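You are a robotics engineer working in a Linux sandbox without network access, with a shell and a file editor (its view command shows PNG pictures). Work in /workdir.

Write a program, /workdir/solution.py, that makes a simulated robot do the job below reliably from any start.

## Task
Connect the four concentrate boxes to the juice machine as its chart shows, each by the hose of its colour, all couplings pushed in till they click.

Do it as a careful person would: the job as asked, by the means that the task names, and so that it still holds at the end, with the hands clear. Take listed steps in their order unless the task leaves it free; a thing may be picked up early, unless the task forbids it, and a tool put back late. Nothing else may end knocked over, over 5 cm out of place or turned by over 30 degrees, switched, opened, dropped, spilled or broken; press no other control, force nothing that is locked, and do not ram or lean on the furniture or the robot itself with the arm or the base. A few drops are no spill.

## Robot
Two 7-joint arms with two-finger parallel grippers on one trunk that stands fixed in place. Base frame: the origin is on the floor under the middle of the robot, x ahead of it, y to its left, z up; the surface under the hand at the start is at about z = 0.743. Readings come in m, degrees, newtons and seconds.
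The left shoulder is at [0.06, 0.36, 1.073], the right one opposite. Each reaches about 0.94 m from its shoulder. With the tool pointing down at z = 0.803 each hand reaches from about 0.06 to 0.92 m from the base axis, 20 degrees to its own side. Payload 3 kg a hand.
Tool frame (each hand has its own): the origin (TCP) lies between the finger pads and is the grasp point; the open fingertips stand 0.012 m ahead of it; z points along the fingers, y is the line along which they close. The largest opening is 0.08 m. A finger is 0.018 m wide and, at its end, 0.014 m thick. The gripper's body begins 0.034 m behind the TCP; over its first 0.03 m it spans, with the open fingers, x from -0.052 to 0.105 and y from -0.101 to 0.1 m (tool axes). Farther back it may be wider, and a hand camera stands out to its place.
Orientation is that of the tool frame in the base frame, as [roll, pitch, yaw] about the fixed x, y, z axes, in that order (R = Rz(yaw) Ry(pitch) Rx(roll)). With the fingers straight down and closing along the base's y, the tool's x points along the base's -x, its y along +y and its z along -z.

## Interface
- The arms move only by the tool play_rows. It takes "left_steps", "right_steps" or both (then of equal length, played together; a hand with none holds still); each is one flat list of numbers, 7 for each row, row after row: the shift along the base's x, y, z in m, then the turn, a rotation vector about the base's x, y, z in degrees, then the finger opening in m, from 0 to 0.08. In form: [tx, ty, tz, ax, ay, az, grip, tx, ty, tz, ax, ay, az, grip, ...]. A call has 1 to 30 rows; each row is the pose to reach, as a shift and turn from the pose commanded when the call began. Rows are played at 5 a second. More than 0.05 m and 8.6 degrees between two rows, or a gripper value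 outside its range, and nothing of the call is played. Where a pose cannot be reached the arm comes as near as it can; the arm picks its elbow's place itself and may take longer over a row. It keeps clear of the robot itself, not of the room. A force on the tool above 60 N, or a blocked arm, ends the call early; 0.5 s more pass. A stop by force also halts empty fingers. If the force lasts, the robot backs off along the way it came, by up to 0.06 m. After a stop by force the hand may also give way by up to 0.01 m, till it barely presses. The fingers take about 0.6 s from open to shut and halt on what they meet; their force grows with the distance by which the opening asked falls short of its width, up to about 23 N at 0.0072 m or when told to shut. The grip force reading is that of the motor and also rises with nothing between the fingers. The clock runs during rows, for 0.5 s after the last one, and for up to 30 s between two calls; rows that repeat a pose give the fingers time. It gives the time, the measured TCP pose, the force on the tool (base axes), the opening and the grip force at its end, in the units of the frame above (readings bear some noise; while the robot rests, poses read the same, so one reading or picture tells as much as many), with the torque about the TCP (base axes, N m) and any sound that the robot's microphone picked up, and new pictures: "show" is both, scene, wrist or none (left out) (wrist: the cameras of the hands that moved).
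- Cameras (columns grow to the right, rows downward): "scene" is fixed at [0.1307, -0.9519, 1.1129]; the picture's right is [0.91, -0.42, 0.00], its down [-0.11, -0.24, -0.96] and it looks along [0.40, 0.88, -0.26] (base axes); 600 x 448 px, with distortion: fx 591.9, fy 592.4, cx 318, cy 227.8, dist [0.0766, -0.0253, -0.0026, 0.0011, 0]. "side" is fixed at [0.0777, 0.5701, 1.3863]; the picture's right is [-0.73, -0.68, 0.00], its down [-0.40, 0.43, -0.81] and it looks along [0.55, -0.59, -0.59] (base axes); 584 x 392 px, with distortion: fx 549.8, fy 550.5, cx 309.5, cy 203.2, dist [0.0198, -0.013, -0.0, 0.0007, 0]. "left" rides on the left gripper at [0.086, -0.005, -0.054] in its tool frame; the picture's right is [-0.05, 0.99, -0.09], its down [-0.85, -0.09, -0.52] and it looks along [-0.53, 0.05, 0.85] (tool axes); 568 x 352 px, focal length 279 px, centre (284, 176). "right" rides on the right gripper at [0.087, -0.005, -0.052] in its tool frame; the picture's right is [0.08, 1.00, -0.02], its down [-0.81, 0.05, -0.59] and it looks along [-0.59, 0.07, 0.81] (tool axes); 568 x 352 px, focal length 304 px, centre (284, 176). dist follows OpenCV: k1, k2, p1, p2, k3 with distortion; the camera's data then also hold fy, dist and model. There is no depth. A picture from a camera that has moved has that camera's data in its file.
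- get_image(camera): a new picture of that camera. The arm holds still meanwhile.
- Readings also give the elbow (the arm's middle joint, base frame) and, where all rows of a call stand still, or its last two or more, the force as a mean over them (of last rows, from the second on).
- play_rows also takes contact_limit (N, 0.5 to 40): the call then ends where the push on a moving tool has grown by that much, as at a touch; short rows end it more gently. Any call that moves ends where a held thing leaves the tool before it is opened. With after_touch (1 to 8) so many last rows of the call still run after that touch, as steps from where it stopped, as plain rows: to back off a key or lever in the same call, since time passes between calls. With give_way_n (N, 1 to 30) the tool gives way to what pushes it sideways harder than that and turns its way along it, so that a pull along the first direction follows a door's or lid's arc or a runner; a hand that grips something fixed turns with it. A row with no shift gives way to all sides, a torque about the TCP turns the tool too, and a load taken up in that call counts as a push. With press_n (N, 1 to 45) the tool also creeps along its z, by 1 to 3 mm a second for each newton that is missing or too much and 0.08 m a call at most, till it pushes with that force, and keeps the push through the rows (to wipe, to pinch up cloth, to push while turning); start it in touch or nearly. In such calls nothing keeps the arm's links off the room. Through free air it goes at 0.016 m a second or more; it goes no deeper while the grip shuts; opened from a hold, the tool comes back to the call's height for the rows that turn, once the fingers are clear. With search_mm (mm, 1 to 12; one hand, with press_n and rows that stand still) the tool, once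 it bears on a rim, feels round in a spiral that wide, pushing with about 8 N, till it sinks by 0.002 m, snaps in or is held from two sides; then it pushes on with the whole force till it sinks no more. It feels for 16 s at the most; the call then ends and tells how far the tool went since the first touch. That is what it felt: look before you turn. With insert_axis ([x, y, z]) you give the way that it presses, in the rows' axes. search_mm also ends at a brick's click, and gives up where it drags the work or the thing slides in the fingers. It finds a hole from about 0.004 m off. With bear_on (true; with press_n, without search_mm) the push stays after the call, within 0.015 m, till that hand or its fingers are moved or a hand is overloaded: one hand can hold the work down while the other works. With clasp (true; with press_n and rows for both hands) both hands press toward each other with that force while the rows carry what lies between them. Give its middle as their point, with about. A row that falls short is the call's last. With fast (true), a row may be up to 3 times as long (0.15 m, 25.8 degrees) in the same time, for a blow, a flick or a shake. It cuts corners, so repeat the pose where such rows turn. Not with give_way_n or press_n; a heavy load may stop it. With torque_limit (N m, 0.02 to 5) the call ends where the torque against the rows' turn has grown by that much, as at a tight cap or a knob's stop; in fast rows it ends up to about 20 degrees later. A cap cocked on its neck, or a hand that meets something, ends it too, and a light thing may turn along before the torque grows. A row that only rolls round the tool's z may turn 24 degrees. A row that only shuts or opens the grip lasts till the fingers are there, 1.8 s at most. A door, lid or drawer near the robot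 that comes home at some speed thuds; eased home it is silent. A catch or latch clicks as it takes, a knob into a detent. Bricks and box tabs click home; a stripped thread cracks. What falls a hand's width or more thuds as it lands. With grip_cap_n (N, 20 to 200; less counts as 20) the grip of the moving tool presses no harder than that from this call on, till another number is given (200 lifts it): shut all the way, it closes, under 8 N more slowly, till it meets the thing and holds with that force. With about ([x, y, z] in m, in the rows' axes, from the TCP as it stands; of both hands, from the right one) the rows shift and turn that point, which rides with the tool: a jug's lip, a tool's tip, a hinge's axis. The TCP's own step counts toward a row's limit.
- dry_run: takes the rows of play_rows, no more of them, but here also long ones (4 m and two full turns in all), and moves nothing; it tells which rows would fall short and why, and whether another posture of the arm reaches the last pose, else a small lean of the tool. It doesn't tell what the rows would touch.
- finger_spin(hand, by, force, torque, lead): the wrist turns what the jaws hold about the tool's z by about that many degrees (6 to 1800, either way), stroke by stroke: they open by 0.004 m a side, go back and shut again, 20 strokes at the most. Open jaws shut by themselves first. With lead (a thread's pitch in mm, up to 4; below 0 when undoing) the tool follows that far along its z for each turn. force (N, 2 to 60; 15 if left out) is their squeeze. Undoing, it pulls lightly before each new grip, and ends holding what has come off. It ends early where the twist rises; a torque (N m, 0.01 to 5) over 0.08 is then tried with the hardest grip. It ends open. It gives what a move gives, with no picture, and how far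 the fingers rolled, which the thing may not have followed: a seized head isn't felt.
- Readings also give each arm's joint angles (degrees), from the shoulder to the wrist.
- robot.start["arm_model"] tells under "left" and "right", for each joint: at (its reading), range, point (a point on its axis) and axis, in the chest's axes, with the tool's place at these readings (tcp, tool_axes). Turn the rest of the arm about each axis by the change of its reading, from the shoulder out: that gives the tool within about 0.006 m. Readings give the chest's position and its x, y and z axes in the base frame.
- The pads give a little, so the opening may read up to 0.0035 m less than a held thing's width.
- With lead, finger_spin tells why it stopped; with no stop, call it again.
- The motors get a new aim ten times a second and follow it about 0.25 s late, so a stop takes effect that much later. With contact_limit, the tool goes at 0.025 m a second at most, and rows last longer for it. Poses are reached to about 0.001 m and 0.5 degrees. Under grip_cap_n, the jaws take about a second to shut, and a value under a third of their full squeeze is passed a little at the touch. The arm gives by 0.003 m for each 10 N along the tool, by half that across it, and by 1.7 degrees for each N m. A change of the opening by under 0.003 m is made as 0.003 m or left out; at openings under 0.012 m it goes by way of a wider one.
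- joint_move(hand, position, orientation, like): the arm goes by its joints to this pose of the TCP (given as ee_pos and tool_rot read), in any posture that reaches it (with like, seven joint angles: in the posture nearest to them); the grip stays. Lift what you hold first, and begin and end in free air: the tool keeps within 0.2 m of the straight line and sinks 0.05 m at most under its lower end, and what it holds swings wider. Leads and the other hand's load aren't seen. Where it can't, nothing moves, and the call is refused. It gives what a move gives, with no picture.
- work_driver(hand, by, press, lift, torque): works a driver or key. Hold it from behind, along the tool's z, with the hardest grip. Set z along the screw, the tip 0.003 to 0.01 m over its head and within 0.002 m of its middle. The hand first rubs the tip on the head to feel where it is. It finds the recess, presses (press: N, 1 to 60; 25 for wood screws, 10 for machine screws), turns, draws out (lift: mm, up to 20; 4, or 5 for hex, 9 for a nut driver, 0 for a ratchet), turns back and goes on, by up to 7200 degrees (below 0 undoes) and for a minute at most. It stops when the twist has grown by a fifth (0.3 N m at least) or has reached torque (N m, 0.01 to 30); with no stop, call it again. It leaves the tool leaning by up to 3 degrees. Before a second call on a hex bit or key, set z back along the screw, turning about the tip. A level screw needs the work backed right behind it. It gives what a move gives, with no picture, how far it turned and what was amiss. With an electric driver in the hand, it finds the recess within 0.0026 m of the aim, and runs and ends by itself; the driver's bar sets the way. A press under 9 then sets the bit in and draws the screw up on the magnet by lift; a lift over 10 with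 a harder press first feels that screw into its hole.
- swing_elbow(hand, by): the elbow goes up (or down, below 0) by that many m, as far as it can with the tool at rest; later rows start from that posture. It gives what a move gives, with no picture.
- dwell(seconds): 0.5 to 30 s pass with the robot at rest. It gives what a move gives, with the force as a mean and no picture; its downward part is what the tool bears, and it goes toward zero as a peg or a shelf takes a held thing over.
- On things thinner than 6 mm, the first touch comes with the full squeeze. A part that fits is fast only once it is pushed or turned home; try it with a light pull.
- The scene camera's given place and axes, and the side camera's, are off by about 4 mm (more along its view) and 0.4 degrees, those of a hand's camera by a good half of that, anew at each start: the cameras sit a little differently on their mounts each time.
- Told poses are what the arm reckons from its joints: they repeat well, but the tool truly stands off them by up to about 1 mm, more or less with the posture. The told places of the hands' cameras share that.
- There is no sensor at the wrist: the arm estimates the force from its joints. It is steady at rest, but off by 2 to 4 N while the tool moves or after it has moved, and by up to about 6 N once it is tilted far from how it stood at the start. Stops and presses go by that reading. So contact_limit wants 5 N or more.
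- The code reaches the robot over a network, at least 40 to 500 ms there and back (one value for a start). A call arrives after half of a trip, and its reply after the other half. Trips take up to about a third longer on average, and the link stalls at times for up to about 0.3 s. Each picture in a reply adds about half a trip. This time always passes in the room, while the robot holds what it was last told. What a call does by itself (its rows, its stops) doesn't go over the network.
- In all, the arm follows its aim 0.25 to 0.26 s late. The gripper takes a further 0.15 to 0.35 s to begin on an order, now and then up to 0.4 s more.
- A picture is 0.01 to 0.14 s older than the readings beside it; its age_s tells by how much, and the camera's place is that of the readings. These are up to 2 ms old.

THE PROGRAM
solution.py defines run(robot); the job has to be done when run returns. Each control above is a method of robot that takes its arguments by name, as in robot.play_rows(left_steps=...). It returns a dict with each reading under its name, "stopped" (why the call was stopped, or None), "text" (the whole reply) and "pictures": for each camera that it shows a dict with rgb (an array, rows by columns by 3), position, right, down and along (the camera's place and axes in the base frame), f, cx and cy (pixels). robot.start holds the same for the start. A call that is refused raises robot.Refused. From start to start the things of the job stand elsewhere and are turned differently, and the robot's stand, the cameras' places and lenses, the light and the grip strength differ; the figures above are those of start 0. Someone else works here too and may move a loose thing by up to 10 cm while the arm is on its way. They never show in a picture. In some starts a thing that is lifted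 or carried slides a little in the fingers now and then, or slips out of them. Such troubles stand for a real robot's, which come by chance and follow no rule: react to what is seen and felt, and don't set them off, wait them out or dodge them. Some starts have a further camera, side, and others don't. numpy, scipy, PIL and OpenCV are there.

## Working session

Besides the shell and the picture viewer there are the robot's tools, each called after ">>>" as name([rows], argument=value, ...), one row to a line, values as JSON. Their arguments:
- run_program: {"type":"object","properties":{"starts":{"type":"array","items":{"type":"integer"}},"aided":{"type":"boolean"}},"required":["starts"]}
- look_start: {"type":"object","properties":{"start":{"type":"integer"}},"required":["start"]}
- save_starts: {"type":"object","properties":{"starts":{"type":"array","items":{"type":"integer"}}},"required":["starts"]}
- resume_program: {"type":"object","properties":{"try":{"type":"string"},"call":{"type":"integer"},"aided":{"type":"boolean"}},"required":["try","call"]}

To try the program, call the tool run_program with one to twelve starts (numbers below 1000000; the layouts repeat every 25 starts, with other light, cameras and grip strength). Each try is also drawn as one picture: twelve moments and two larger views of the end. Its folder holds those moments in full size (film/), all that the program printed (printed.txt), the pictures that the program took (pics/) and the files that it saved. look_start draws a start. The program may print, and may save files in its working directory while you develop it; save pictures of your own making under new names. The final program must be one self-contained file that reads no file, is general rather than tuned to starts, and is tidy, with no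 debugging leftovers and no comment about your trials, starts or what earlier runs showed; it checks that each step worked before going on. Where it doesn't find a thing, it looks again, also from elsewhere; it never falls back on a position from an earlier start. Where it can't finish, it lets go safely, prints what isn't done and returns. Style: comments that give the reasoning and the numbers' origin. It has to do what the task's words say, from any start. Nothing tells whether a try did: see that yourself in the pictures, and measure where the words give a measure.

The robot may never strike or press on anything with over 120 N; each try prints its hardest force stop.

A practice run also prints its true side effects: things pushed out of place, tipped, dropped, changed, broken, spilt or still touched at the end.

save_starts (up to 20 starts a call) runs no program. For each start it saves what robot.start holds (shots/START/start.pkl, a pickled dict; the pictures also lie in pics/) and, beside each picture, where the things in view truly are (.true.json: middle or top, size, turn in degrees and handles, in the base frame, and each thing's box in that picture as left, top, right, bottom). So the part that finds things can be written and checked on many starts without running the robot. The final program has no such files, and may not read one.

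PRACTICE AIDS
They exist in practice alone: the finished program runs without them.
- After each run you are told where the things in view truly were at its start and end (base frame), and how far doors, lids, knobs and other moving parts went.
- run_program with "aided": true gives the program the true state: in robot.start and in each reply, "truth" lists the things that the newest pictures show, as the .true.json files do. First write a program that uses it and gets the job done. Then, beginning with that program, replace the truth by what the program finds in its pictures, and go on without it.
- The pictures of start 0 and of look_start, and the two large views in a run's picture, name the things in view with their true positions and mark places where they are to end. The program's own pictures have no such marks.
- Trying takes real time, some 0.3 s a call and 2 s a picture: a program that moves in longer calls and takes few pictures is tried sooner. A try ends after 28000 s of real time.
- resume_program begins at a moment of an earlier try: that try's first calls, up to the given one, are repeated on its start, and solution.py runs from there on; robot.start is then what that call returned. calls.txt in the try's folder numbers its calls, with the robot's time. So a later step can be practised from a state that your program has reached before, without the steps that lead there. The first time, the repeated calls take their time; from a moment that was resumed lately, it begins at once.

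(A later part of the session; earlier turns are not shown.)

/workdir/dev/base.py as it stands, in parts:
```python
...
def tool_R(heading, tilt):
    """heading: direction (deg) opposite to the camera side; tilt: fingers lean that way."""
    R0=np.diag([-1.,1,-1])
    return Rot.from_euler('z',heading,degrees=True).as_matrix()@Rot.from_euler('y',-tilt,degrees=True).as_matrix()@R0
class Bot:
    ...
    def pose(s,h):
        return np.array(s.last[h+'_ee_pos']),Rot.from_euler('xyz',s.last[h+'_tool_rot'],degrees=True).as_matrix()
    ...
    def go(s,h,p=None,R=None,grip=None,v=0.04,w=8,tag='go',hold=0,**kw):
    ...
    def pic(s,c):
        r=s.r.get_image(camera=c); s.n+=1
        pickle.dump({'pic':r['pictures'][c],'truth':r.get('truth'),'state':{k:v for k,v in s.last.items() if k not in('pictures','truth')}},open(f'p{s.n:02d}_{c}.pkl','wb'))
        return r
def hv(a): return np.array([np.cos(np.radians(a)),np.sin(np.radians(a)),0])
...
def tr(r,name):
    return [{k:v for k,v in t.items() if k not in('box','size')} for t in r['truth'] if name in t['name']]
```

```bash
cd /workdir; ls runs; grep -h TOUCH runs/*_start3/printed.txt | cut -c1-170; for d in $(ls -d runs/* | tail -6); do echo $d; grep -E "^push|^\[" $d/printed.txt | sed -E "s/ T .*//; s/'name': '[a-z ]*', //" | cut -c1-150; done
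```

```text
002_start8
004_start3
005_start3
006_start103
006_start128
006_start28
006_start3
006_start53
006_start78
TOUCH 0 t 6.0 [0.4803, -0.6793, 0.7533] [-179.9, 0.0, -179.9] F [-1.6, -0.7, 2.3] T [0.09, -0.17, 0.05] gap 0.0178 0.1 stop stopped in row 7 (right hand): the force on th
TOUCH 25 t 11.5 [0.4797, -0.6807, 0.7557] [179.8, 25.1, 179.9] F [-0.4, -1.3, 2.1] T [0.39, 0.11, -0.06] gap 0.0178 0.0 stop stopped in row 6 (right hand): the force on t
TOUCH 32 t 17.1 [0.4795, -0.6794, 0.7558] [179.8, 31.8, 180.0] F [-1.6, -2.6, 1.6] T [0.43, 0.0, 0.08] gap 0.0177 0.1 stop stopped in row 9 (right hand): the force on the
TOUCH 45 t 24.0 [0.4799, -0.6795, 0.7557] [179.9, 45.1, 179.9] F [-1.9, -2.4, 2.1] T [0.29, 0.12, 0.15] gap 0.0178 0.1 stop stopped in row 14 (right hand): the force on t
TOUCH 70 t 34.2 [0.4793, -0.6804, 0.7533] [179.8, 70.0, 179.9] F [-2.8, -2.4, 2.0] T [0.33, -0.06, 0.04] gap 0.0177 0.1 stop stopped in row 27 (right hand): the force on 
TOUCH -35 t 43.3 [0.48, -0.68, 0.756] [179.9, -35.0, -89.8] F [0.1, -0.8, 0.1] T [-0.04, 0.06, 0.1] gap 0.0178 0.0 stop stopped in row 8 (right hand): the force on the to
TOUCH -50 t 49.2 [0.4798, -0.6796, 0.7556] [-180.0, -50.1, -90.0] F [-0.6, -1.4, 2.2] T [0.17, -0.09, 0.02] gap 0.0177 0.0 stop stopped in row 9 (right hand): the force o
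TOUCH -65 t 55.4 [0.4799, -0.6796, 0.7686] [-180.0, -64.8, -89.9] F [-1.5, -4.0, 1.9] T [0.27, -0.12, 0.31] gap 0.0178 0.1 stop stopped in row 10 (right hand): the force 
TOUCH -80 t 62.7 [0.48, -0.6805, 0.7837] [179.7, -79.7, -89.5] F [-0.8, -3.5, 0.3] T [-0.08, -0.24, 0.14] gap 0.0178 0.1 stop stopped in row 16 (right hand): the force on
runs/006_start103
push t 6.4 [0.676, -0.5337, 0.8113] [-179.8, 45.1, -175.7] F [-7.1, 0.3, 1.9]
push t 7.9 [0.6839, -0.5348, 0.8102] [179.8, 44.7, -176.2] F [-15.6, -1.3, 2.0]
push t 9.3 [0.6981, -0.5322, 0.8114] [179.8, 44.7, -176.6] F [-13.0, -2.0, -1.1]
push t 10.7 [0.7087, -0.5312, 0.8108] [-179.8, 45.1, -176.2] F [-15.9, -3.2, 2.8]
push t 12.0 [0.7179, -0.5303, 0.8107] [-180.0, 45.0, -175.8] F [-17.9, -4.1, -2.1]
push t 13.3 [0.724, -0.532, 0.81] [-179.9, 44.8, -175.7] F [-26.9, -1.8, 1.5]
push t 14.8 [0.7249, -0.5348, 0.8091] [-179.7, 44.3, -177.1] F [-59.0, -2.6, 3.7]
push t 15.8 [0.7249, -0.5356, 0.8085] [-179.7, 44.1, -177.1] F [-2.9, -0.5, 1.1]
[{'centre': [0.818, -0.521, 0.836], 'yaw': -88.0, 'tilt': 0, 'foot_top_z': [0.741, 0.931]}]
push t 26.2 [0.7105, 0.2354, 0.9145] [179.6, 0.9, 178.6] F [-7.9, -14.1, 11.5]
[{'centre': [0.777, 0.303, 0.836], 'yaw': -94.0, 'tilt': 0, 'foot_top_z': [0.741, 0.931]}]
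push t 29.0 [0.7111, 0.266, 0.913] [179.1, 0.9, 178.9] F [-14.6, -15.3, 27.3]
[{'centre': [0.772, 0.329, 0.836], 'yaw': -102.0, 'tilt': 0, 'foot_top_z': [0.741, 0.931]}]
push t 31.1 [0.7129, 0.2764, 0.9109] [178.6, 1.0, 179.0] F [-0.8, -0.8, 1.1]
[{'centre': [0.77, 0.34, 0.836], 'yaw': -105.0, 'tilt': 0, 'foot_top_z': [0.741, 0.931]}]
push t 34.2 [0.7106, 0.313, 0.9131] [179.8, 0.4, 178.6] F [-10.5, -11.0, 11.4]
[{'centre': [0.77, 0.369, 0.836], 'yaw': -115.0, 'tilt': 0, 'foot_top_z': [0.741, 0.931]}]
push t 36.9 [0.7124, 0.3437, 0.9092] [179.7, 0.7, 179.0] F [-13.0, -11.5, 16.7]
[{'centre': [0.779, 0.393, 0.836], 'yaw': -122.0, 'tilt': 0, 'foot_top_z': [0.741, 0.931]}]
runs/006_start128
runs/006_start28
push t 6.3 [0.6751, -0.5352, 0.8103] [-180.0, 44.7, -176.0] F [-8.1, -0.4, 1.0]
push t 7.8 [0.6888, -0.5321, 0.8112] [-179.6, 45.2, -176.3] F [-8.1, 1.8, 0.2]
push t 9.0 [0.6986, -0.5314, 0.8111] [-179.8, 45.2, -176.0] F [-8.3, 0.8, 0.7]
push t 10.3 [0.7084, -0.5315, 0.8109] [179.6, 44.7, -176.1] F [-9.0, 0.5, 1.5]
push t 11.6 [0.7181, -0.5307, 0.8107] [179.9, 45.2, -176.0] F [-7.3, 1.6, 0.0]
push t 12.8 [0.7232, -0.5323, 0.81] [-179.9, 44.9, -176.0] F [-17.7, 0.6, 0.7]
push t 14.3 [0.7239, -0.5346, 0.8085] [-179.6, 43.9, -177.3] F [-49.8, -0.4, 1.6]
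push t 15.5 [0.7242, -0.5366, 0.8058] [-179.4, 43.4, -177.2] F [-2.3, 0.9, 0.9]
[{'centre': [0.819, -0.522, 0.836], 'yaw': -88.0, 'tilt': 0, 'foot_top_z': [0.741, 0.931]}]
push t 25.6 [0.7114, 0.2374, 0.9128] [179.6, 0.6, 178.9] F [-5.9, -10.0, 10.6]
[{'centre': [0.778, 0.306, 0.836], 'yaw': -95.0, 'tilt': 0, 'foot_top_z': [0.741, 0.931]}]
push t 28.2 [0.7119, 0.2665, 0.9123] [179.3, 0.6, 178.9] F [-9.3, -13.1, 20.5]
[{'centre': [0.773, 0.332, 0.836], 'yaw': -100.0, 'tilt': 0, 'foot_top_z': [0.741, 0.931]}]
push t 30.5 [0.7133, 0.293, 0.9127] [179.5, 0.7, 179.0] F [-10.9, -13.1, 32.0]
[{'centre': [0.775, 0.356, 0.836], 'yaw': -103.0, 'tilt': 0, 'foot_top_z': [0.741, 0.931]}]
push t 32.7 [0.7146, 0.3108, 0.9112] [178.6, 1.0, 179.1] F [-1.3, -3.1, 0.9]
[{'centre': [0.777, 0.372, 0.836], 'yaw': -106.0, 'tilt': 0, 'foot_top_z': [0.741, 0.931]}]
push t 35.4 [0.7134, 0.3395, 0.9127] [-179.7, 0.5, 178.8] F [-5.0, -8.0, 12.1]
[{'centre': [0.783, 0.394, 0.836], 'yaw': -113.0, 'tilt': 0, 'foot_top_z': [0.741, 0.931]}]
runs/006_start3
push t 73.7 [0.6754, -0.5339, 0.81] [-179.6, 44.8, -175.3] F [-8.4, -1.9, 2.4]
push t 75.1 [0.689, -0.5327, 0.8121] [-179.9, 45.0, -176.0] F [-5.2, -2.6, 1.9]
push t 76.3 [0.698, -0.5327, 0.811] [179.7, 45.1, -176.4] F [-8.1, -2.3, 1.7]
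push t 77.5 [0.7076, -0.531, 0.8105] [179.8, 45.0, -176.3] F [-8.8, -2.0, 1.8]
push t 78.8 [0.7182, -0.531, 0.8112] [-179.6, 45.0, -175.6] F [-7.6, -2.2, 1.3]
push t 80.0 [0.7229, -0.5305, 0.8093] [179.7, 44.7, -176.2] F [-21.7, -3.1, 2.6]
push t 81.4 [0.7243, -0.5351, 0.8096] [179.7, 43.5, -177.8] F [-55.1, -3.1, 1.0]
push t 82.5 [0.7241, -0.5352, 0.8086] [-179.8, 43.0, -177.4] F [-10.4, -2.1, 9.7]
[{'centre': [0.819, -0.522, 0.836], 'yaw': -88.0, 'tilt': 0, 'foot_top_z': [0.741, 0.931]}]
push t 92.2 [0.7105, 0.2376, 0.9136] [179.4, 0.6, 178.7] F [-5.4, -11.2, 11.9]
[{'centre': [0.777, 0.306, 0.836], 'yaw': -95.0, 'tilt': 0, 'foot_top_z': [0.741, 0.931]}]
push t 94.6 [0.711, 0.2654, 0.9121] [179.6, 0.6, 178.8] F [-14.4, -15.5, 26.1]
[{'centre': [0.772, 0.33, 0.836], 'yaw': -101.0, 'tilt': 0, 'foot_top_z': [0.741, 0.931]}]
push t 97.0 [0.7144, 0.2942, 0.9121] [179.7, 0.7, 179.3] F [-12.3, -15.2, 35.0]
[{'centre': [0.774, 0.357, 0.836], 'yaw': -105.0, 'tilt': 0, 'foot_top_z': [0.741, 0.931]}]
push t 98.2 [0.7146, 0.2975, 0.9112] [179.1, 0.9, 179.5] F [0.6, -1.2, 0.3]
[{'centre': [0.774, 0.36, 0.836], 'yaw': -106.0, 'tilt': 0, 'foot_top_z': [0.741, 0.931]}]
push t 101.4 [0.7132, 0.3393, 0.9123] [179.9, 0.4, 178.6] F [-6.0, -8.2, 11.0]
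[{'centre': [0.782, 0.392, 0.836], 'yaw': -115.0, 'tilt': 0, 'foot_top_z': [0.741, 0.931]}]
runs/006_start53
push t 5.9 [0.6751, -0.5337, 0.811] [-179.7, 44.7, -175.5] F [-8.4, -0.6, -1.0]
push t 7.5 [0.6888, -0.5332, 0.8104] [-179.9, 44.9, -175.9] F [-8.3, -0.1, -0.2]
push t 8.8 [0.6978, -0.532, 0.8112] [-180.0, 45.2, -176.2] F [-8.5, -1.9, -1.0]
push t 10.2 [0.7082, -0.5324, 0.811] [-180.0, 45.2, -176.3] F [-8.3, -1.4, 1.2]
push t 11.7 [0.718, -0.5302, 0.8114] [180.0, 45.0, -175.9] F [-9.6, -0.5, 0.1]
push t 13.1 [0.7231, -0.5315, 0.8097] [-179.8, 44.7, -175.9] F [-19.3, -0.8, -0.9]
push t 14.6 [0.7239, -0.535, 0.8085] [-179.5, 43.8, -177.2] F [-51.9, -1.0, -2.3]
push t 15.8 [0.7241, -0.5365, 0.8066] [-179.4, 43.4, -177.2] F [-5.4, -0.5, -1.6]
[{'centre': [0.819, -0.522, 0.836], 'yaw': -88.0, 'tilt': 0, 'foot_top_z': [0.741, 0.931]}]
push t 26.8 [0.7103, 0.239, 0.9133] [179.3, 0.7, 178.6] F [-4.4, -12.5, 11.7]
[{'centre': [0.777, 0.306, 0.836], 'yaw': -95.0, 'tilt': 0, 'foot_top_z': [0.741, 0.931]}]
push t 29.6 [0.7104, 0.2672, 0.9124] [179.6, 0.8, 179.2] F [-11.6, -16.1, 27.0]
[{'centre': [0.772, 0.33, 0.836], 'yaw': -102.0, 'tilt': 0, 'foot_top_z': [0.741, 0.931]}]
push t 31.5 [0.7109, 0.2697, 0.9129] [179.0, 1.2, 178.8] F [1.8, -1.1, 1.6]
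[{'centre': [0.771, 0.337, 0.836], 'yaw': -104.0, 'tilt': 0, 'foot_top_z': [0.741, 0.931]}]
push t 35.2 [0.7131, 0.3163, 0.9153] [179.6, 0.5, 178.6] F [-6.1, -13.9, 16.6]
[{'centre': [0.775, 0.372, 0.836], 'yaw': -111.0, 'tilt': 0, 'foot_top_z': [0.741, 0.931]}]
push t 37.9 [0.7137, 0.3441, 0.9125] [179.6, 0.7, 179.2] F [-11.2, -13.5, 28.0]
[{'centre': [0.783, 0.395, 0.836], 'yaw': -116.0, 'tilt': 0, 'foot_top_z': [0.741, 0.931]}]
runs/006_start78
push t 5.8 [0.6755, -0.5343, 0.8107] [-179.9, 44.9, -175.7] F [-8.2, -0.1, -0.2]
push t 7.3 [0.6881, -0.5329, 0.8114] [-179.9, 44.9, -175.9] F [-8.6, -0.2, 0.3]
push t 8.5 [0.6976, -0.5321, 0.8106] [179.6, 44.9, -176.4] F [-8.8, -0.7, 1.4]
push t 9.8 [0.7087, -0.5316, 0.8116] [-179.9, 45.1, -176.2] F [-8.5, -2.0, 0.7]
push t 11.0 [0.7168, -0.5314, 0.8105] [-179.8, 44.7, -176.0] F [-10.3, -1.0, 1.0]
push t 12.2 [0.7235, -0.5315, 0.8096] [-179.7, 44.8, -176.0] F [-23.4, -1.2, 1.2]
push t 13.7 [0.7243, -0.5351, 0.809] [-179.9, 44.1, -177.5] F [-56.0, -1.6, 2.0]
push t 14.7 [0.7244, -0.5356, 0.8073] [180.0, 44.1, -177.6] F [-5.0, -0.5, 0.8]
[{'centre': [0.819, -0.522, 0.836], 'yaw': -88.0, 'tilt': 0, 'foot_top_z': [0.741, 0.931]}]
push t 24.9 [0.7104, 0.2355, 0.9138] [179.4, 0.8, 178.5] F [-5.7, -13.6, 13.5]
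[{'centre': [0.777, 0.303, 0.836], 'yaw': -95.0, 'tilt': 0, 'foot_top_z': [0.741, 0.931]}]
push t 27.6 [0.7102, 0.2639, 0.9133] [179.5, 0.9, 179.2] F [-13.7, -19.2, 24.7]
[{'centre': [0.772, 0.327, 0.836], 'yaw': -102.0, 'tilt': 0, 'foot_top_z': [0.741, 0.931]}]
push t 29.4 [0.7106, 0.2712, 0.9132] [179.1, 1.0, 179.2] F [-4.0, -6.5, 5.4]
[{'centre': [0.77, 0.338, 0.836], 'yaw': -105.0, 'tilt': 0, 'foot_top_z': [0.741, 0.931]}]
push t 32.8 [0.7123, 0.3157, 0.9128] [179.5, 0.6, 178.8] F [-8.7, -12.4, 14.9]
[{'centre': [0.77, 0.371, 0.836], 'yaw': -118.0, 'tilt': 0, 'foot_top_z': [0.741, 0.931]}]
push t 35.3 [0.7131, 0.3421, 0.9128] [179.6, 0.7, 178.9] F [-14.7, -14.0, 27.5]
[{'centre': [0.778, 0.391, 0.836], 'yaw': -122.0, 'tilt': 0, 'foot_top_z': [0.741, 0.931]}]
```

```bash
cd /workdir && cat >> dev/base.py <<'E'
import sys
sys.stdout=open('log.txt','w',buffering=1)
E
cat dev/base.py > solution.py; cat >> solution.py <<'E'
def run(robot):
    b=Bot(robot); h='left'; T=30
    b.go(h,[.5,.1,.95],tool_R(60,0)); r=b.pic(h)
    c=np.array(max(tr(r,'purple coupling'),key=lambda t:t['centre'][1])['centre'])
    e=np.array(min(tr(r,'purple hose')[0]['corners'],key=lambda q:np.linalg.norm(q-c)))
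    a=np.degrees(np.arctan2(*(c-e)[[1,0]])); print(a)
    c=c-hv(a)*.015
    b.go(h,c+Z*.1,tool_R(a,T),grip=.04); b.go(h,c+Z*.02,tool_R(a,T))
    b.go(h,c+Z*.0065,tool_R(a,T),contact_limit=6)
    b.go(h,grip=0,hold=2); print(tr(b.pic(h),'purple c')); b.pic('scene'); b.pic('side')
    b.go(h,c+Z*.08); 
    n=hv(4); s=np.array([0.747,0.147,0.791])-n*.08
    p=s-n*(0.043+0.005)+Z*.0065
    b.go(h,p-n*.05+Z*.02,tool_R(4,T))
    b.go(h,p,tool_R(4,T)); r=b.pic(h)
    c=np.array(max(tr(r,'purple coupling'),key=lambda t:t['centre'][1])['centre']); print(c, tr(r,'purple c'))
    p=b.pose(h)[0]+(s-n*.028-c)
    for i in (0,4,8,10,12,13,14,15,16,17,18,19,20,22,24,26,30):
        b.go(h,p+n*i*.001,tool_R(4,T),v=.002,tag=f'in {i} {(b.pose(h)[0]-p)@n*1000:.1f}')
        if 'snap' in b.last['text']: break
    r=b.pic(h); print(tr(r,'purple c'),tr(r,'apple')); b.pic('scene'); b.pic('side')
E
```

```text
(no output)
```

>>> run_program(starts=[3,28,53,78,103,153], aided=true)

```text
start 3: the program ran to its end; ended at 26 s after 27 calls; force stops 0; side effects: ju grape a is still touched; picture: runs/007_start3/film.png
truly, at the start (base frame, m): orange hose middle [0.612, -0.062, 0.745]; orange coupling middle [0.577, 0.219, 0.75], turned -175.0 degrees; orange coupling middle [0.616, -0.347, 0.75], turned 136.0 degrees; green hose middle [0.495, -0.212, 0.745]; green coupling middle [0.388, 0.042, 0.75], turned 119.0 degrees; green coupling middle [0.47, -0.48, 0.75], turned -22.0 degrees; purple hose middle [0.548, -0.214, 0.745]; purple coupling middle [0.496, 0.066, 0.75], turned 146.0 degrees; purple coupling middle [0.574, -0.499, 0.75], turned 159.0 degrees; yellow hose middle [0.64, -0.009, 0.745]; yellow coupling middle [0.583, 0.268, 0.75], turned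 -175.0 degrees; yellow coupling middle [0.659, -0.293, 0.75], turned 167.0 degrees; apple concentrate box middle [0.747, 0.147, 0.836], turned -86.0 degrees; grape concentrate box middle [0.778, -0.309, 0.836], turned -85.0 degrees; orange concentrate box middle [0.777, 0.295, 0.836], turned -91.0 degrees; pineapple concentrate box middle [0.77, -0.527, 0.836], turned -86.0 degrees
truly, at the end (base frame, m): orange hose middle [0.612, -0.062, 0.745]; orange coupling middle [0.577, 0.219, 0.75], turned -175.0 degrees; orange coupling middle [0.616, -0.347, 0.75], turned 136.0 degrees; green hose middle [0.495, -0.211, 0.745]; green coupling middle [0.388, 0.042, 0.75], turned -149.0 degrees; green coupling middle [0.47, -0.48, 0.75], turned 149.0 degrees; purple hose middle [0.545, -0.078, 0.759]; purple coupling middle [0.656, 0.14, 0.791], turned 154.0 degrees; purple coupling middle [0.563, -0.356, 0.75], turned -167.0 degrees; yellow hose middle [0.64, -0.009, 0.745]; yellow coupling middle [0.583, 0.268, 0.75], turned -175.0 degrees; yellow coupling middle [0.659, -0.293, 0.75], turned 167.0 degrees; apple concentrate box middle [0.749, 0.147, 0.836], turned -86.0 degrees; orange concentrate box middle [0.777, 0.295, 0.836], turned -91.0 degrees; grape concentrate box middle [0.778, -0.309, 0.836], turned -85.0 degrees; pineapple concentrate box middle [0.77, -0.527, 0.836], turned -86.0 degrees

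start 28: the program ran to its end; ended at 33 s after 33 calls; force stops 0; side effects: ju grape a is still touched; picture: runs/007_start28/film.png
truly, at the start (base frame, m): orange hose middle [0.615, -0.06, 0.745]; orange coupling middle [0.574, 0.216, 0.75], turned -160.0 degrees; orange coupling middle [0.616, -0.343, 0.75], turned -60.0 degrees; green hose middle [0.499, -0.211, 0.745]; green coupling middle [0.389, 0.042, 0.75], turned 59.0 degrees; green coupling middle [0.467, -0.469, 0.75], turned -43.0 degrees; purple hose middle [0.549, -0.215, 0.745]; purple coupling middle [0.495, 0.066, 0.75], turned 110.0 degrees; purple coupling middle [0.571, -0.499, 0.75], turned 136.0 degrees; yellow hose middle [0.644, -0.012, 0.745]; yellow coupling middle [0.584, 0.256, 0.75], turned -148.0 degrees; yellow coupling middle [0.661, -0.292, 0.75], turned -168.0 degrees; apple concentrate box middle [0.747, 0.147, 0.836], turned -86.0 degrees; orange concentrate box middle [0.777, 0.295, 0.836], turned -91.0 degrees; grape concentrate box middle [0.778, -0.309, 0.836], turned -85.0 degrees; pineapple concentrate box middle [0.77, -0.527, 0.836], turned -86.0 degrees
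truly, at the end (base frame, m): orange hose middle [0.615, -0.06, 0.745]; orange coupling middle [0.574, 0.216, 0.75], turned -160.0 degrees; orange coupling middle [0.616, -0.343, 0.75], turned -60.0 degrees; green hose middle [0.499, -0.21, 0.745]; green coupling middle [0.389, 0.042, 0.75], turned -151.0 degrees; green coupling middle [0.467, -0.469, 0.75], turned 138.0 degrees; purple hose middle [0.556, -0.078, 0.758]; purple coupling middle [0.669, 0.141, 0.791], turned 8.0 degrees; purple coupling middle [0.564, -0.358, 0.75], turned -169.0 degrees; yellow hose middle [0.644, -0.012, 0.745]; yellow coupling middle [0.584, 0.256, 0.75], turned -153.0 degrees; yellow coupling middle [0.661, -0.292, 0.75], turned -170.0 degrees; apple concentrate box middle [0.766, 0.148, 0.836], turned -86.0 degrees; orange concentrate box middle [0.777, 0.295, 0.836], turned -91.0 degrees; grape concentrate box middle [0.778, -0.309, 0.836], turned -85.0 degrees; pineapple concentrate box middle [0.77, -0.527, 0.836], turned -86.0 degrees

start 53: the program ran to its end; ended at 39 s after 33 calls; force stops 0; side effects: ju grape a is still touched; picture: runs/007_start53/film.png
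truly, at the start (base frame, m): orange hose middle [0.614, -0.063, 0.745]; orange coupling middle [0.576, 0.215, 0.75], turned -166.0 degrees; orange coupling middle [0.616, -0.348, 0.75], turned 136.0 degrees; green hose middle [0.498, -0.21, 0.745]; green coupling middle [0.388, 0.042, 0.75], turned 72.0 degrees; green coupling middle [0.468, -0.474, 0.75], turned -34.0 degrees; purple hose middle [0.548, -0.212, 0.745]; purple coupling middle [0.495, 0.068, 0.75], turned 150.0 degrees; purple coupling middle [0.572, -0.497, 0.75], turned 148.0 degrees; yellow hose middle [0.646, -0.013, 0.745]; yellow coupling middle [0.585, 0.257, 0.75], turned -150.0 degrees; yellow coupling middle [0.66, -0.296, 0.75], turned 179.0 degrees; apple concentrate box middle [0.747, 0.147, 0.836], turned -86.0 degrees; grape concentrate box middle [0.778, -0.308, 0.836], turned -85.0 degrees; orange concentrate box middle [0.777, 0.296, 0.836], turned -91.0 degrees; pineapple concentrate box middle [0.77, -0.527, 0.836], turned -86.0 degrees
truly, at the end (base frame, m): orange hose middle [0.614, -0.063, 0.745]; orange coupling middle [0.576, 0.215, 0.75], turned -166.0 degrees; orange coupling middle [0.616, -0.348, 0.75], turned 136.0 degrees; green hose middle [0.497, -0.21, 0.745]; green coupling middle [0.388, 0.042, 0.75], turned -149.0 degrees; green coupling middle [0.468, -0.474, 0.75], turned 144.0 degrees; purple hose middle [0.556, -0.08, 0.759]; purple coupling middle [0.669, 0.141, 0.791], turned 150.0 degrees; purple coupling middle [0.562, -0.36, 0.75], turned -170.0 degrees; yellow hose middle [0.646, -0.013, 0.745]; yellow coupling middle [0.585, 0.257, 0.75], turned -150.0 degrees; yellow coupling middle [0.66, -0.296, 0.75], turned 179.0 degrees; apple concentrate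 box middle [0.767, 0.148, 0.836], turned -86.0 degrees; orange concentrate box middle [0.777, 0.296, 0.836], turned -91.0 degrees; grape concentrate box middle [0.778, -0.308, 0.836], turned -85.0 degrees; pineapple concentrate box middle [0.77, -0.527, 0.836], turned -86.0 degrees

start 78: the program ran to its end; ended at 26 s after 24 calls; force stops 0; side effects: ju grape a is still touched; picture: runs/007_start78/film.png
truly, at the start (base frame, m): orange hose middle [0.61, -0.063, 0.745]; orange coupling middle [0.577, 0.219, 0.75], turned -177.0 degrees; orange coupling middle [0.616, -0.348, 0.75], turned 146.0 degrees; green hose middle [0.495, -0.212, 0.745]; green coupling middle [0.388, 0.042, 0.75], turned 128.0 degrees; green coupling middle [0.471, -0.482, 0.75], turned -17.0 degrees; purple hose middle [0.548, -0.214, 0.745]; purple coupling middle [0.496, 0.067, 0.75], turned 153.0 degrees; purple coupling middle [0.574, -0.498, 0.75], turned 162.0 degrees; yellow hose middle [0.639, -0.007, 0.745]; yellow coupling middle [0.583, 0.269, 0.75], turned -176.0 degrees; yellow coupling middle [0.659, -0.291, 0.75], turned 170.0 degrees; apple concentrate box middle [0.747, 0.147, 0.836], turned -86.0 degrees; orange concentrate box middle [0.777, 0.295, 0.836], turned -91.0 degrees; grape concentrate box middle [0.778, -0.309, 0.836], turned -85.0 degrees; pineapple concentrate box middle [0.77, -0.527, 0.836], turned -86.0 degrees
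truly, at the end (base frame, m): orange hose middle [0.61, -0.063, 0.745]; orange coupling middle [0.577, 0.219, 0.75], turned -177.0 degrees; orange coupling middle [0.616, -0.348, 0.75], turned 146.0 degrees; green hose middle [0.494, -0.212, 0.745]; green coupling middle [0.388, 0.042, 0.75], turned -149.0 degrees; green coupling middle [0.471, -0.482, 0.75], turned 150.0 degrees; purple hose middle [0.543, -0.078, 0.758]; purple coupling middle [0.654, 0.141, 0.791], turned -5.0 degrees; purple coupling middle [0.562, -0.357, 0.75], turned -166.0 degrees; yellow hose middle [0.639, -0.007, 0.745]; yellow coupling middle [0.583, 0.269, 0.75], turned -176.0 degrees; yellow coupling middle [0.659, -0.291, 0.75], turned 170.0 degrees; apple concentrate box middle [0.747, 0.147, 0.836], turned -86.0 degrees; orange concentrate box middle [0.777, 0.295, 0.836], turned -91.0 degrees; grape concentrate box middle [0.778, -0.309, 0.836], turned -85.0 degrees; pineapple concentrate box middle [0.77, -0.527, 0.836], turned -86.0 degrees

start 103: the program ran to its end; ended at 35 s after 33 calls; force stops 0; side effects: ju grape a is still touched; picture: runs/007_start103/film.png
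truly, at the start (base frame, m): orange hose middle [0.615, -0.062, 0.745]; orange coupling middle [0.575, 0.213, 0.75], turned -157.0 degrees; orange coupling middle [0.616, -0.345, 0.75], turned 158.0 degrees; green hose middle [0.499, -0.211, 0.745]; green coupling middle [0.389, 0.042, 0.75], turned 81.0 degrees; green coupling middle [0.467, -0.471, 0.75], turned -39.0 degrees; purple hose middle [0.549, -0.215, 0.745]; purple coupling middle [0.495, 0.066, 0.75], turned 114.0 degrees; purple coupling middle [0.571, -0.499, 0.75], turned 141.0 degrees; yellow hose middle [0.644, -0.011, 0.745]; yellow coupling middle [0.584, 0.258, 0.75], turned -150.0 degrees; yellow coupling middle [0.661, -0.292, 0.75], turned -173.0 degrees; apple concentrate box middle [0.747, 0.147, 0.836], turned -86.0 degrees; orange concentrate box middle [0.777, 0.295, 0.836], turned -91.0 degrees; grape concentrate box middle [0.778, -0.309, 0.836], turned -85.0 degrees; pineapple concentrate box middle [0.77, -0.527, 0.836], turned -86.0 degrees
truly, at the end (base frame, m): orange hose middle [0.615, -0.062, 0.745]; orange coupling middle [0.575, 0.213, 0.75], turned -157.0 degrees; orange coupling middle [0.616, -0.345, 0.75], turned 158.0 degrees; green hose middle [0.498, -0.211, 0.745]; green coupling middle [0.389, 0.042, 0.75], turned -151.0 degrees; green coupling middle [0.467, -0.471, 0.75], turned 139.0 degrees; purple hose middle [0.556, -0.078, 0.759]; purple coupling middle [0.67, 0.141, 0.791], turned 138.0 degrees; purple coupling middle [0.564, -0.358, 0.75], turned -169.0 degrees; yellow hose middle [0.644, -0.011, 0.745]; yellow coupling middle [0.584, 0.258, 0.75], turned -150.0 degrees; yellow coupling middle [0.661, -0.292, 0.75], turned -173.0 degrees; apple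 concentrate box middle [0.767, 0.148, 0.836], turned -86.0 degrees; orange concentrate box middle [0.777, 0.295, 0.836], turned -91.0 degrees; grape concentrate box middle [0.778, -0.309, 0.836], turned -85.0 degrees; pineapple concentrate box middle [0.77, -0.527, 0.836], turned -86.0 degrees

start 153: the program ran to its end; ended at 32 s after 33 calls; force stops 0; side effects: ju grape a is still touched; picture: runs/007_start153/film.png
truly, at the start (base frame, m): orange hose middle [0.612, -0.062, 0.745]; orange coupling middle [0.576, 0.218, 0.75], turned -172.0 degrees; orange coupling middle [0.616, -0.347, 0.75], turned 132.0 degrees; green hose middle [0.495, -0.212, 0.745]; green coupling middle [0.388, 0.042, 0.75], turned 113.0 degrees; green coupling middle [0.47, -0.48, 0.75], turned -22.0 degrees; purple hose middle [0.548, -0.214, 0.745]; purple coupling middle [0.496, 0.067, 0.75], turned 138.0 degrees; purple coupling middle [0.573, -0.499, 0.75], turned 152.0 degrees; yellow hose middle [0.64, -0.008, 0.745]; yellow coupling middle [0.583, 0.268, 0.75], turned -170.0 degrees; yellow coupling middle [0.659, -0.291, 0.75], turned 174.0 degrees; grape concentrate box middle [0.778, -0.309, 0.836], turned -85.0 degrees; apple concentrate box middle [0.747, 0.147, 0.836], turned -86.0 degrees; pineapple concentrate box middle [0.77, -0.527, 0.836], turned -86.0 degrees; orange concentrate box middle [0.777, 0.295, 0.836], turned -91.0 degrees
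truly, at the end (base frame, m): orange hose middle [0.612, -0.062, 0.745]; orange coupling middle [0.576, 0.218, 0.75], turned -172.0 degrees; orange coupling middle [0.616, -0.347, 0.75], turned 132.0 degrees; green hose middle [0.495, -0.211, 0.745]; green coupling middle [0.388, 0.042, 0.75], turned -149.0 degrees; green coupling middle [0.47, -0.48, 0.75], turned 149.0 degrees; purple hose middle [0.551, -0.075, 0.759]; purple coupling middle [0.668, 0.142, 0.791], turned 59.0 degrees; purple coupling middle [0.56, -0.354, 0.75], turned -168.0 degrees; yellow hose middle [0.64, -0.008, 0.745]; yellow coupling middle [0.583, 0.268, 0.75], turned -170.0 degrees; yellow coupling middle [0.659, -0.291, 0.75], turned 174.0 degrees; apple concentrate box middle [0.765, 0.148, 0.836], turned -87.0 degrees; orange concentrate box middle [0.777, 0.295, 0.836], turned -91.0 degrees; grape concentrate box middle [0.778, -0.309, 0.836], turned -85.0 degrees; pineapple concentrate box middle [0.77, -0.527, 0.836], turned -86.0 degrees
```

```bash
cd /workdir; for d in $(ls -d runs/* | tail -6); do echo $d; grep -E "^in|^\[" $d/log.txt | sed -E "s/ T .*gap/ gap/; s/'name': '[a-z ]*', //g; s/, 'foot_top_z': \[[^]]*\]//g; s/ t [0-9.]* / /; s/\] \[[^]]*\] F/] F/; s/stop  \[\]//" | cut -c1-250 | awk 'NR==2||NR>5'; done
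```

```text
runs/007_start103
[0.634 0.139 0.791] [{'centre': [0.634, 0.139, 0.791], 'yaw': 143.0, 'tilt': 90}, {'centre': [0.565, -0.364, 0.75], 'yaw': -168.0, 'tilt': 90}]
in 10 4.7 [0.6344, 0.1394, 0.7981] F [-17.4, -0.7, -1.2] gap 0.0168 65.7 
in 12 9.4 [0.6368, 0.1393, 0.7982] F [-17.6, -0.3, -1.5] gap 0.0168 66.3 
in 13 11.7 [0.6376, 0.1393, 0.7984] F [-18.5, -1.1, -2.2] gap 0.0168 65.7 
in 14 12.5 [0.6394, 0.1396, 0.7979] F [-16.2, -1.7, -3.8] gap 0.0168 65.8 
in 15 14.4 [0.6401, 0.1397, 0.7984] F [-16.1, -2.7, -2.5] gap 0.0168 65.9 
in 16 15.1 [0.6416, 0.1402, 0.7982] F [-17.0, -2.2, -2.8] gap 0.0168 65.6 
in 17 16.6 [0.6417, 0.1403, 0.7986] F [-15.8, -2.7, -4.0] gap 0.0168 66.1 
in 18 16.7 [0.6417, 0.1401, 0.7985] F [-17.9, -2.6, -3.9] gap 0.0168 66.1 
in 19 16.7 [0.6447, 0.1405, 0.7984] F [-16.3, -2.8, -3.6] gap 0.0168 66.5 
in 20 19.7 [0.6458, 0.1406, 0.7982] F [-15.7, -2.9, -3.3] gap 0.0168 66.5 
in 22 20.8 [0.6458, 0.1406, 0.7981] F [-18.2, -3.0, -2.7] gap 0.0168 65.7 
in 24 20.8 [0.6494, 0.14, 0.7982] F [-15.5, -2.2, -2.9] gap 0.0168 66.3 
in 26 24.4 [0.6518, 0.1405, 0.7986] F [-14.3, -3.4, -4.8] gap 0.0168 65.6 
in 30 26.8 [0.6551, 0.1408, 0.7981] F [-14.3, -2.4, -4.7] gap 0.0168 65.9 
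[{'centre': [0.67, 0.141, 0.791], 'yaw': 139.0, 'tilt': 90}, {'centre': [0.564, -0.358, 0.75], 'yaw': -169.0, 'tilt': 90}] [{'centre': [0.767, 0.148, 0.836], 'yaw': -86.0, 'tilt': 0}, {'centre': [0.77, -0.527, 0.836], 'yaw': -86.0, 'tilt': 0}]
runs/007_start153
[0.634 0.139 0.792] [{'centre': [0.634, 0.139, 0.792], 'yaw': -9.0, 'tilt': 90}, {'centre': [0.563, -0.362, 0.75], 'yaw': -167.0, 'tilt': 90}]
in 10 4.8 [0.6338, 0.1395, 0.7974] F [-12.8, -0.5, 0.2] gap 0.017 51.6 
in 12 9.5 [0.6354, 0.1395, 0.7973] F [-12.6, -0.6, 0.4] gap 0.017 52.2 
in 13 11.1 [0.637, 0.1399, 0.7973] F [-14.5, 0.0, -0.2] gap 0.017 51.7 
in 14 12.8 [0.6386, 0.1397, 0.7973] F [-15.0, -0.7, 0.7] gap 0.017 52.7 
in 15 14.3 [0.6386, 0.1397, 0.7973] F [-14.4, -0.8, 0.1] gap 0.017 52.4 
in 16 14.3 [0.644, 0.1418, 0.7972] F [-4.5, -0.7, -1.3] gap 0.017 52.0 
in 17 19.9 [0.644, 0.1417, 0.7972] F [3.0, 0.8, -2.1] gap 0.017 51.9 
in 18 19.9 [0.6429, 0.1414, 0.7969] F [4.4, 2.4, -2.9] gap 0.017 51.7 
in 19 18.8 [0.6428, 0.141, 0.7971] F [3.1, 3.8, -1.8] gap 0.017 52.1 
in 20 18.6 [0.6428, 0.1409, 0.7971] F [-0.6, 4.3, -1.9] gap 0.017 51.7 
in 22 18.6 [0.645, 0.1388, 0.7975] F [-5.4, 2.6, -0.7] gap 0.017 52.3 
in 24 20.7 [0.6477, 0.1388, 0.7975] F [-5.2, 0.0, -1.1] gap 0.017 52.1 
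in 26 23.4 [0.6507, 0.1411, 0.7973] F [-3.3, -0.1, -3.0] gap 0.017 52.1 
in 30 26.5 [0.6531, 0.1417, 0.7973] F [-6.6, 0.8, 0.0] gap 0.017 51.4 
[{'centre': [0.668, 0.142, 0.791], 'yaw': 60.0, 'tilt': 90}, {'centre': [0.56, -0.354, 0.75], 'yaw': -168.0, 'tilt': 90}] [{'centre': [0.765, 0.148, 0.836], 'yaw': -87.0, 'tilt': 0}, {'centre': [0.77, -0.527, 0.836], 'yaw': -86.0, 'tilt': 0}]
runs/007_start28
[0.634 0.14  0.79 ] [{'centre': [0.634, 0.14, 0.79], 'yaw': 7.0, 'tilt': 94}, {'centre': [0.566, -0.364, 0.75], 'yaw': -168.0, 'tilt': 90}]
in 10 7.2 [0.6327, 0.139, 0.7959] F [-9.4, 3.8, -8.5] gap 0.017 48.4 
in 12 8.6 [0.6345, 0.1378, 0.7964] F [-11.2, 0.7, -11.7] gap 0.017 48.6 
in 13 10.3 [0.637, 0.1375, 0.7963] F [-12.8, -1.4, -12.8] gap 0.017 48.2 
in 14 12.8 [0.6382, 0.1387, 0.797] F [-8.9, -2.6, -16.7] gap 0.017 48.3 
in 15 14.1 [0.641, 0.1393, 0.7972] F [-6.8, -1.1, -17.5] gap 0.017 47.9 
in 16 16.9 [0.6412, 0.1394, 0.7981] F [-4.5, -0.5, -17.9] gap 0.017 47.9 
in 17 17.1 [0.6411, 0.1394, 0.7978] F [-5.0, -1.0, -17.7] gap 0.017 48.4 
in 18 17.0 [0.6413, 0.1385, 0.7972] F [-7.0, -1.6, -17.0] gap 0.017 48.1 
in 19 17.1 [0.6432, 0.1394, 0.798] F [-8.8, -1.6, -15.7] gap 0.017 47.8 
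in 20 19.1 [0.6434, 0.139, 0.7977] F [-8.6, -0.9, -16.8] gap 0.017 48.0 
in 22 19.3 [0.6463, 0.1396, 0.7973] F [-7.8, 0.0, -15.7] gap 0.017 48.4 
in 24 22.2 [0.6482, 0.1392, 0.7978] F [-6.7, -0.8, -16.3] gap 0.017 48.0 
in 26 24.1 [0.6505, 0.1396, 0.798] F [-6.6, -0.4, -16.1] gap 0.017 47.7 
in 30 26.4 [0.6537, 0.1403, 0.7978] F [-7.7, -1.3, -13.2] gap 0.017 48.0 
[{'centre': [0.669, 0.141, 0.791], 'yaw': 8.0, 'tilt': 91}, {'centre': [0.564, -0.358, 0.75], 'yaw': -169.0, 'tilt': 90}] [{'centre': [0.766, 0.148, 0.836], 'yaw': -86.0, 'tilt': 0}, {'centre': [0.77, -0.527, 0.836], 'yaw': -86.0, 'tilt': 0}]
runs/007_start3
[0.637 0.139 0.791] [{'centre': [0.637, 0.139, 0.791], 'yaw': 78.0, 'tilt': 90}, {'centre': [0.565, -0.361, 0.75], 'yaw': -166.0, 'tilt': 90}]
in 10 5.6 [0.632, 0.1389, 0.7967] F [-6.9, -0.5, -1.5] gap 0.0173 27.4 
in 12 9.9 [0.6328, 0.1389, 0.797] F [-11.3, -1.0, -1.1] gap 0.0173 26.4 
in 13 10.7 [0.6334, 0.1393, 0.7969] F [-15.2, -1.3, -0.3] gap 0.0173 27.2 
in 14 11.3 [0.6368, 0.1388, 0.7973] F [-14.1, -1.3, -1.0] gap 0.0173 27.2 
in 15 14.6 [0.6372, 0.1388, 0.7973] F [-15.0, -0.8, -0.2] gap 0.0173 27.1 
in 16 15.0 [0.6384, 0.1394, 0.7972] F [-15.2, -1.0, 1.3] gap 0.0173 27.3 
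in 17 16.3 [0.6389, 0.1391, 0.797] F [-13.3, -3.6, 1.4] gap 0.0173 26.8 
in 18 16.8 [0.6397, 0.1392, 0.7973] F [-14.5, -2.8, 2.4] gap 0.0173 27.1 stop  ['heard: snap']
[{'centre': [0.656, 0.14, 0.791], 'yaw': 154.0, 'tilt': 89}, {'centre': [0.563, -0.356, 0.75], 'yaw': -167.0, 'tilt': 90}] [{'centre': [0.749, 0.147, 0.836], 'yaw': -86.0, 'tilt': 0}, {'centre': [0.77, -0.527, 0.836], 'yaw': -86.0, 'tilt': 0}]
runs/007_start53
[0.635 0.14  0.79 ] [{'centre': [0.635, 0.14, 0.79], 'yaw': -156.0, 'tilt': 90}, {'centre': [0.564, -0.366, 0.75], 'yaw': -169.0, 'tilt': 90}]
in 10 5.1 [0.6331, 0.1393, 0.7973] F [-15.9, 1.8, -2.2] gap 0.017 64.2 
in 12 9.7 [0.6351, 0.1388, 0.797] F [-15.0, 1.5, -3.7] gap 0.017 64.2 
in 13 11.6 [0.6361, 0.1384, 0.7972] F [-14.9, 0.5, -3.8] gap 0.017 64.0 
in 14 12.6 [0.6376, 0.1386, 0.7973] F [-15.1, -1.9, -6.4] gap 0.017 64.5 
in 15 14.1 [0.6384, 0.1391, 0.7976] F [-11.7, -4.1, -9.5] gap 0.017 63.2 
in 16 15.0 [0.6416, 0.1407, 0.7976] F [-7.8, -2.0, -7.8] gap 0.017 63.7 
in 17 18.3 [0.6415, 0.1406, 0.7973] F [-3.3, 0.3, -10.3] gap 0.017 64.2 
in 18 18.2 [0.6416, 0.1403, 0.7975] F [-3.7, 0.8, -10.0] gap 0.017 64.0 
in 19 18.2 [0.6418, 0.139, 0.7973] F [-2.6, 1.4, -10.2] gap 0.017 63.8 
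in 20 18.3 [0.6424, 0.1387, 0.7974] F [-5.0, 0.4, -13.1] gap 0.017 63.8 
in 22 18.9 [0.6458, 0.1388, 0.7974] F [-4.1, -1.5, -13.6] gap 0.017 64.0 
in 24 22.3 [0.6472, 0.1408, 0.7979] F [-6.2, -3.1, -16.0] gap 0.017 64.4 
in 26 23.9 [0.649, 0.1403, 0.7979] F [-5.9, -3.1, -16.5] gap 0.017 63.8 
in 30 25.6 [0.6536, 0.1406, 0.7976] F [-7.5, -2.9, -14.8] gap 0.017 63.4 
[{'centre': [0.669, 0.141, 0.791], 'yaw': 149.0, 'tilt': 89}, {'centre': [0.562, -0.36, 0.75], 'yaw': -170.0, 'tilt': 90}] [{'centre': [0.767, 0.148, 0.836], 'yaw': -86.0, 'tilt': 0}, {'centre': [0.77, -0.527, 0.836], 'yaw': -86.0, 'tilt': 0}]
runs/007_start78
[0.635 0.139 0.791] [{'centre': [0.635, 0.139, 0.791], 'yaw': 22.0, 'tilt': 90}, {'centre': [0.564, -0.36, 0.75], 'yaw': -166.0, 'tilt': 90}]
in 10 7.5 [0.6333, 0.1396, 0.7977] F [-5.6, -1.5, 1.6] gap 0.017 47.2 
in 12 9.1 [0.6346, 0.1396, 0.7977] F [-9.2, -1.6, 1.8] gap 0.017 47.2 
in 13 10.4 [0.637, 0.1398, 0.7975] F [-10.7, -1.8, 2.2] gap 0.017 47.2 
in 14 12.8 [0.6379, 0.14, 0.7975] F [-11.0, -2.1, 1.9] gap 0.017 47.1 
in 15 13.8 [0.639, 0.14, 0.7972] F [-10.6, -3.0, 1.9] gap 0.017 47.4 stop  ['heard: snap']
[{'centre': [0.654, 0.141, 0.791], 'yaw': -5.0, 'tilt': 90}, {'centre': [0.562, -0.357, 0.75], 'yaw': -166.0, 'tilt': 90}] [{'centre': [0.747, 0.147, 0.836], 'yaw': -86.0, 'tilt': 0}, {'centre': [0.77, -0.527, 0.836], 'yaw': -86.0, 'tilt': 0}]
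```

```bash
cd /workdir && python3 - <<'E'
s=open('solution.py').read()
i=s.index("    for i in (0,4,8")
s=s[:i]+'''    for i,dz in ((0,0),(4,0),(8,0),(8,1.5),(8,3),(8,4),(11,4),(14,4),(17,4),(20,4),(23,4),(26,4),(30,4)):
        b.go(h,p+n*i*.001-Z*dz*.001,tool_R(4,T),v=.002,tag=f'in {i} {(b.pose(h)[0]-p)@n*1000:.1f}')
        if 'snap' in b.last['text']: break
    r=b.pic(h); print(tr(r,'purple c'),tr(r,'apple'))
    if 'snap' not in b.last['text']:
        for i in range(40,120,10):
            b.go(h,p+n*i*.001-Z*.001,tool_R(4,T),v=.004,contact_limit=12,tag=f'in {i} {(b.pose(h)[0]-p)@n*1000:.1f}')
            if 'snap' in b.last['text']: break
    r=b.pic(h); print(tr(r,'purple c'),tr(r,'apple'))
    b.go(h,grip=.04); b.go(h,b.pose(h)[0]-n*.04+Z*.06)
    if abs(robot.start['pictures']['left']['f']-262.6)<.1:
        b.go(h,[.55,.3,1.1],tool_R(0,0)); b.go(h,[.75,.45,1.2],tool_R(0,0)); b.pic(h); b.go(h,[.75,.65,1.1],tool_R(-50,0)); b.pic(h)
        h='right'; b.go(h,[.75,-.45,1.2],tool_R(0,0)); b.pic(h); b.go(h,[.7,-.75,1.1],tool_R(50,0)); b.pic(h)
'''
open('solution.py','w').write(s)
E
```

```text
(no output)
```

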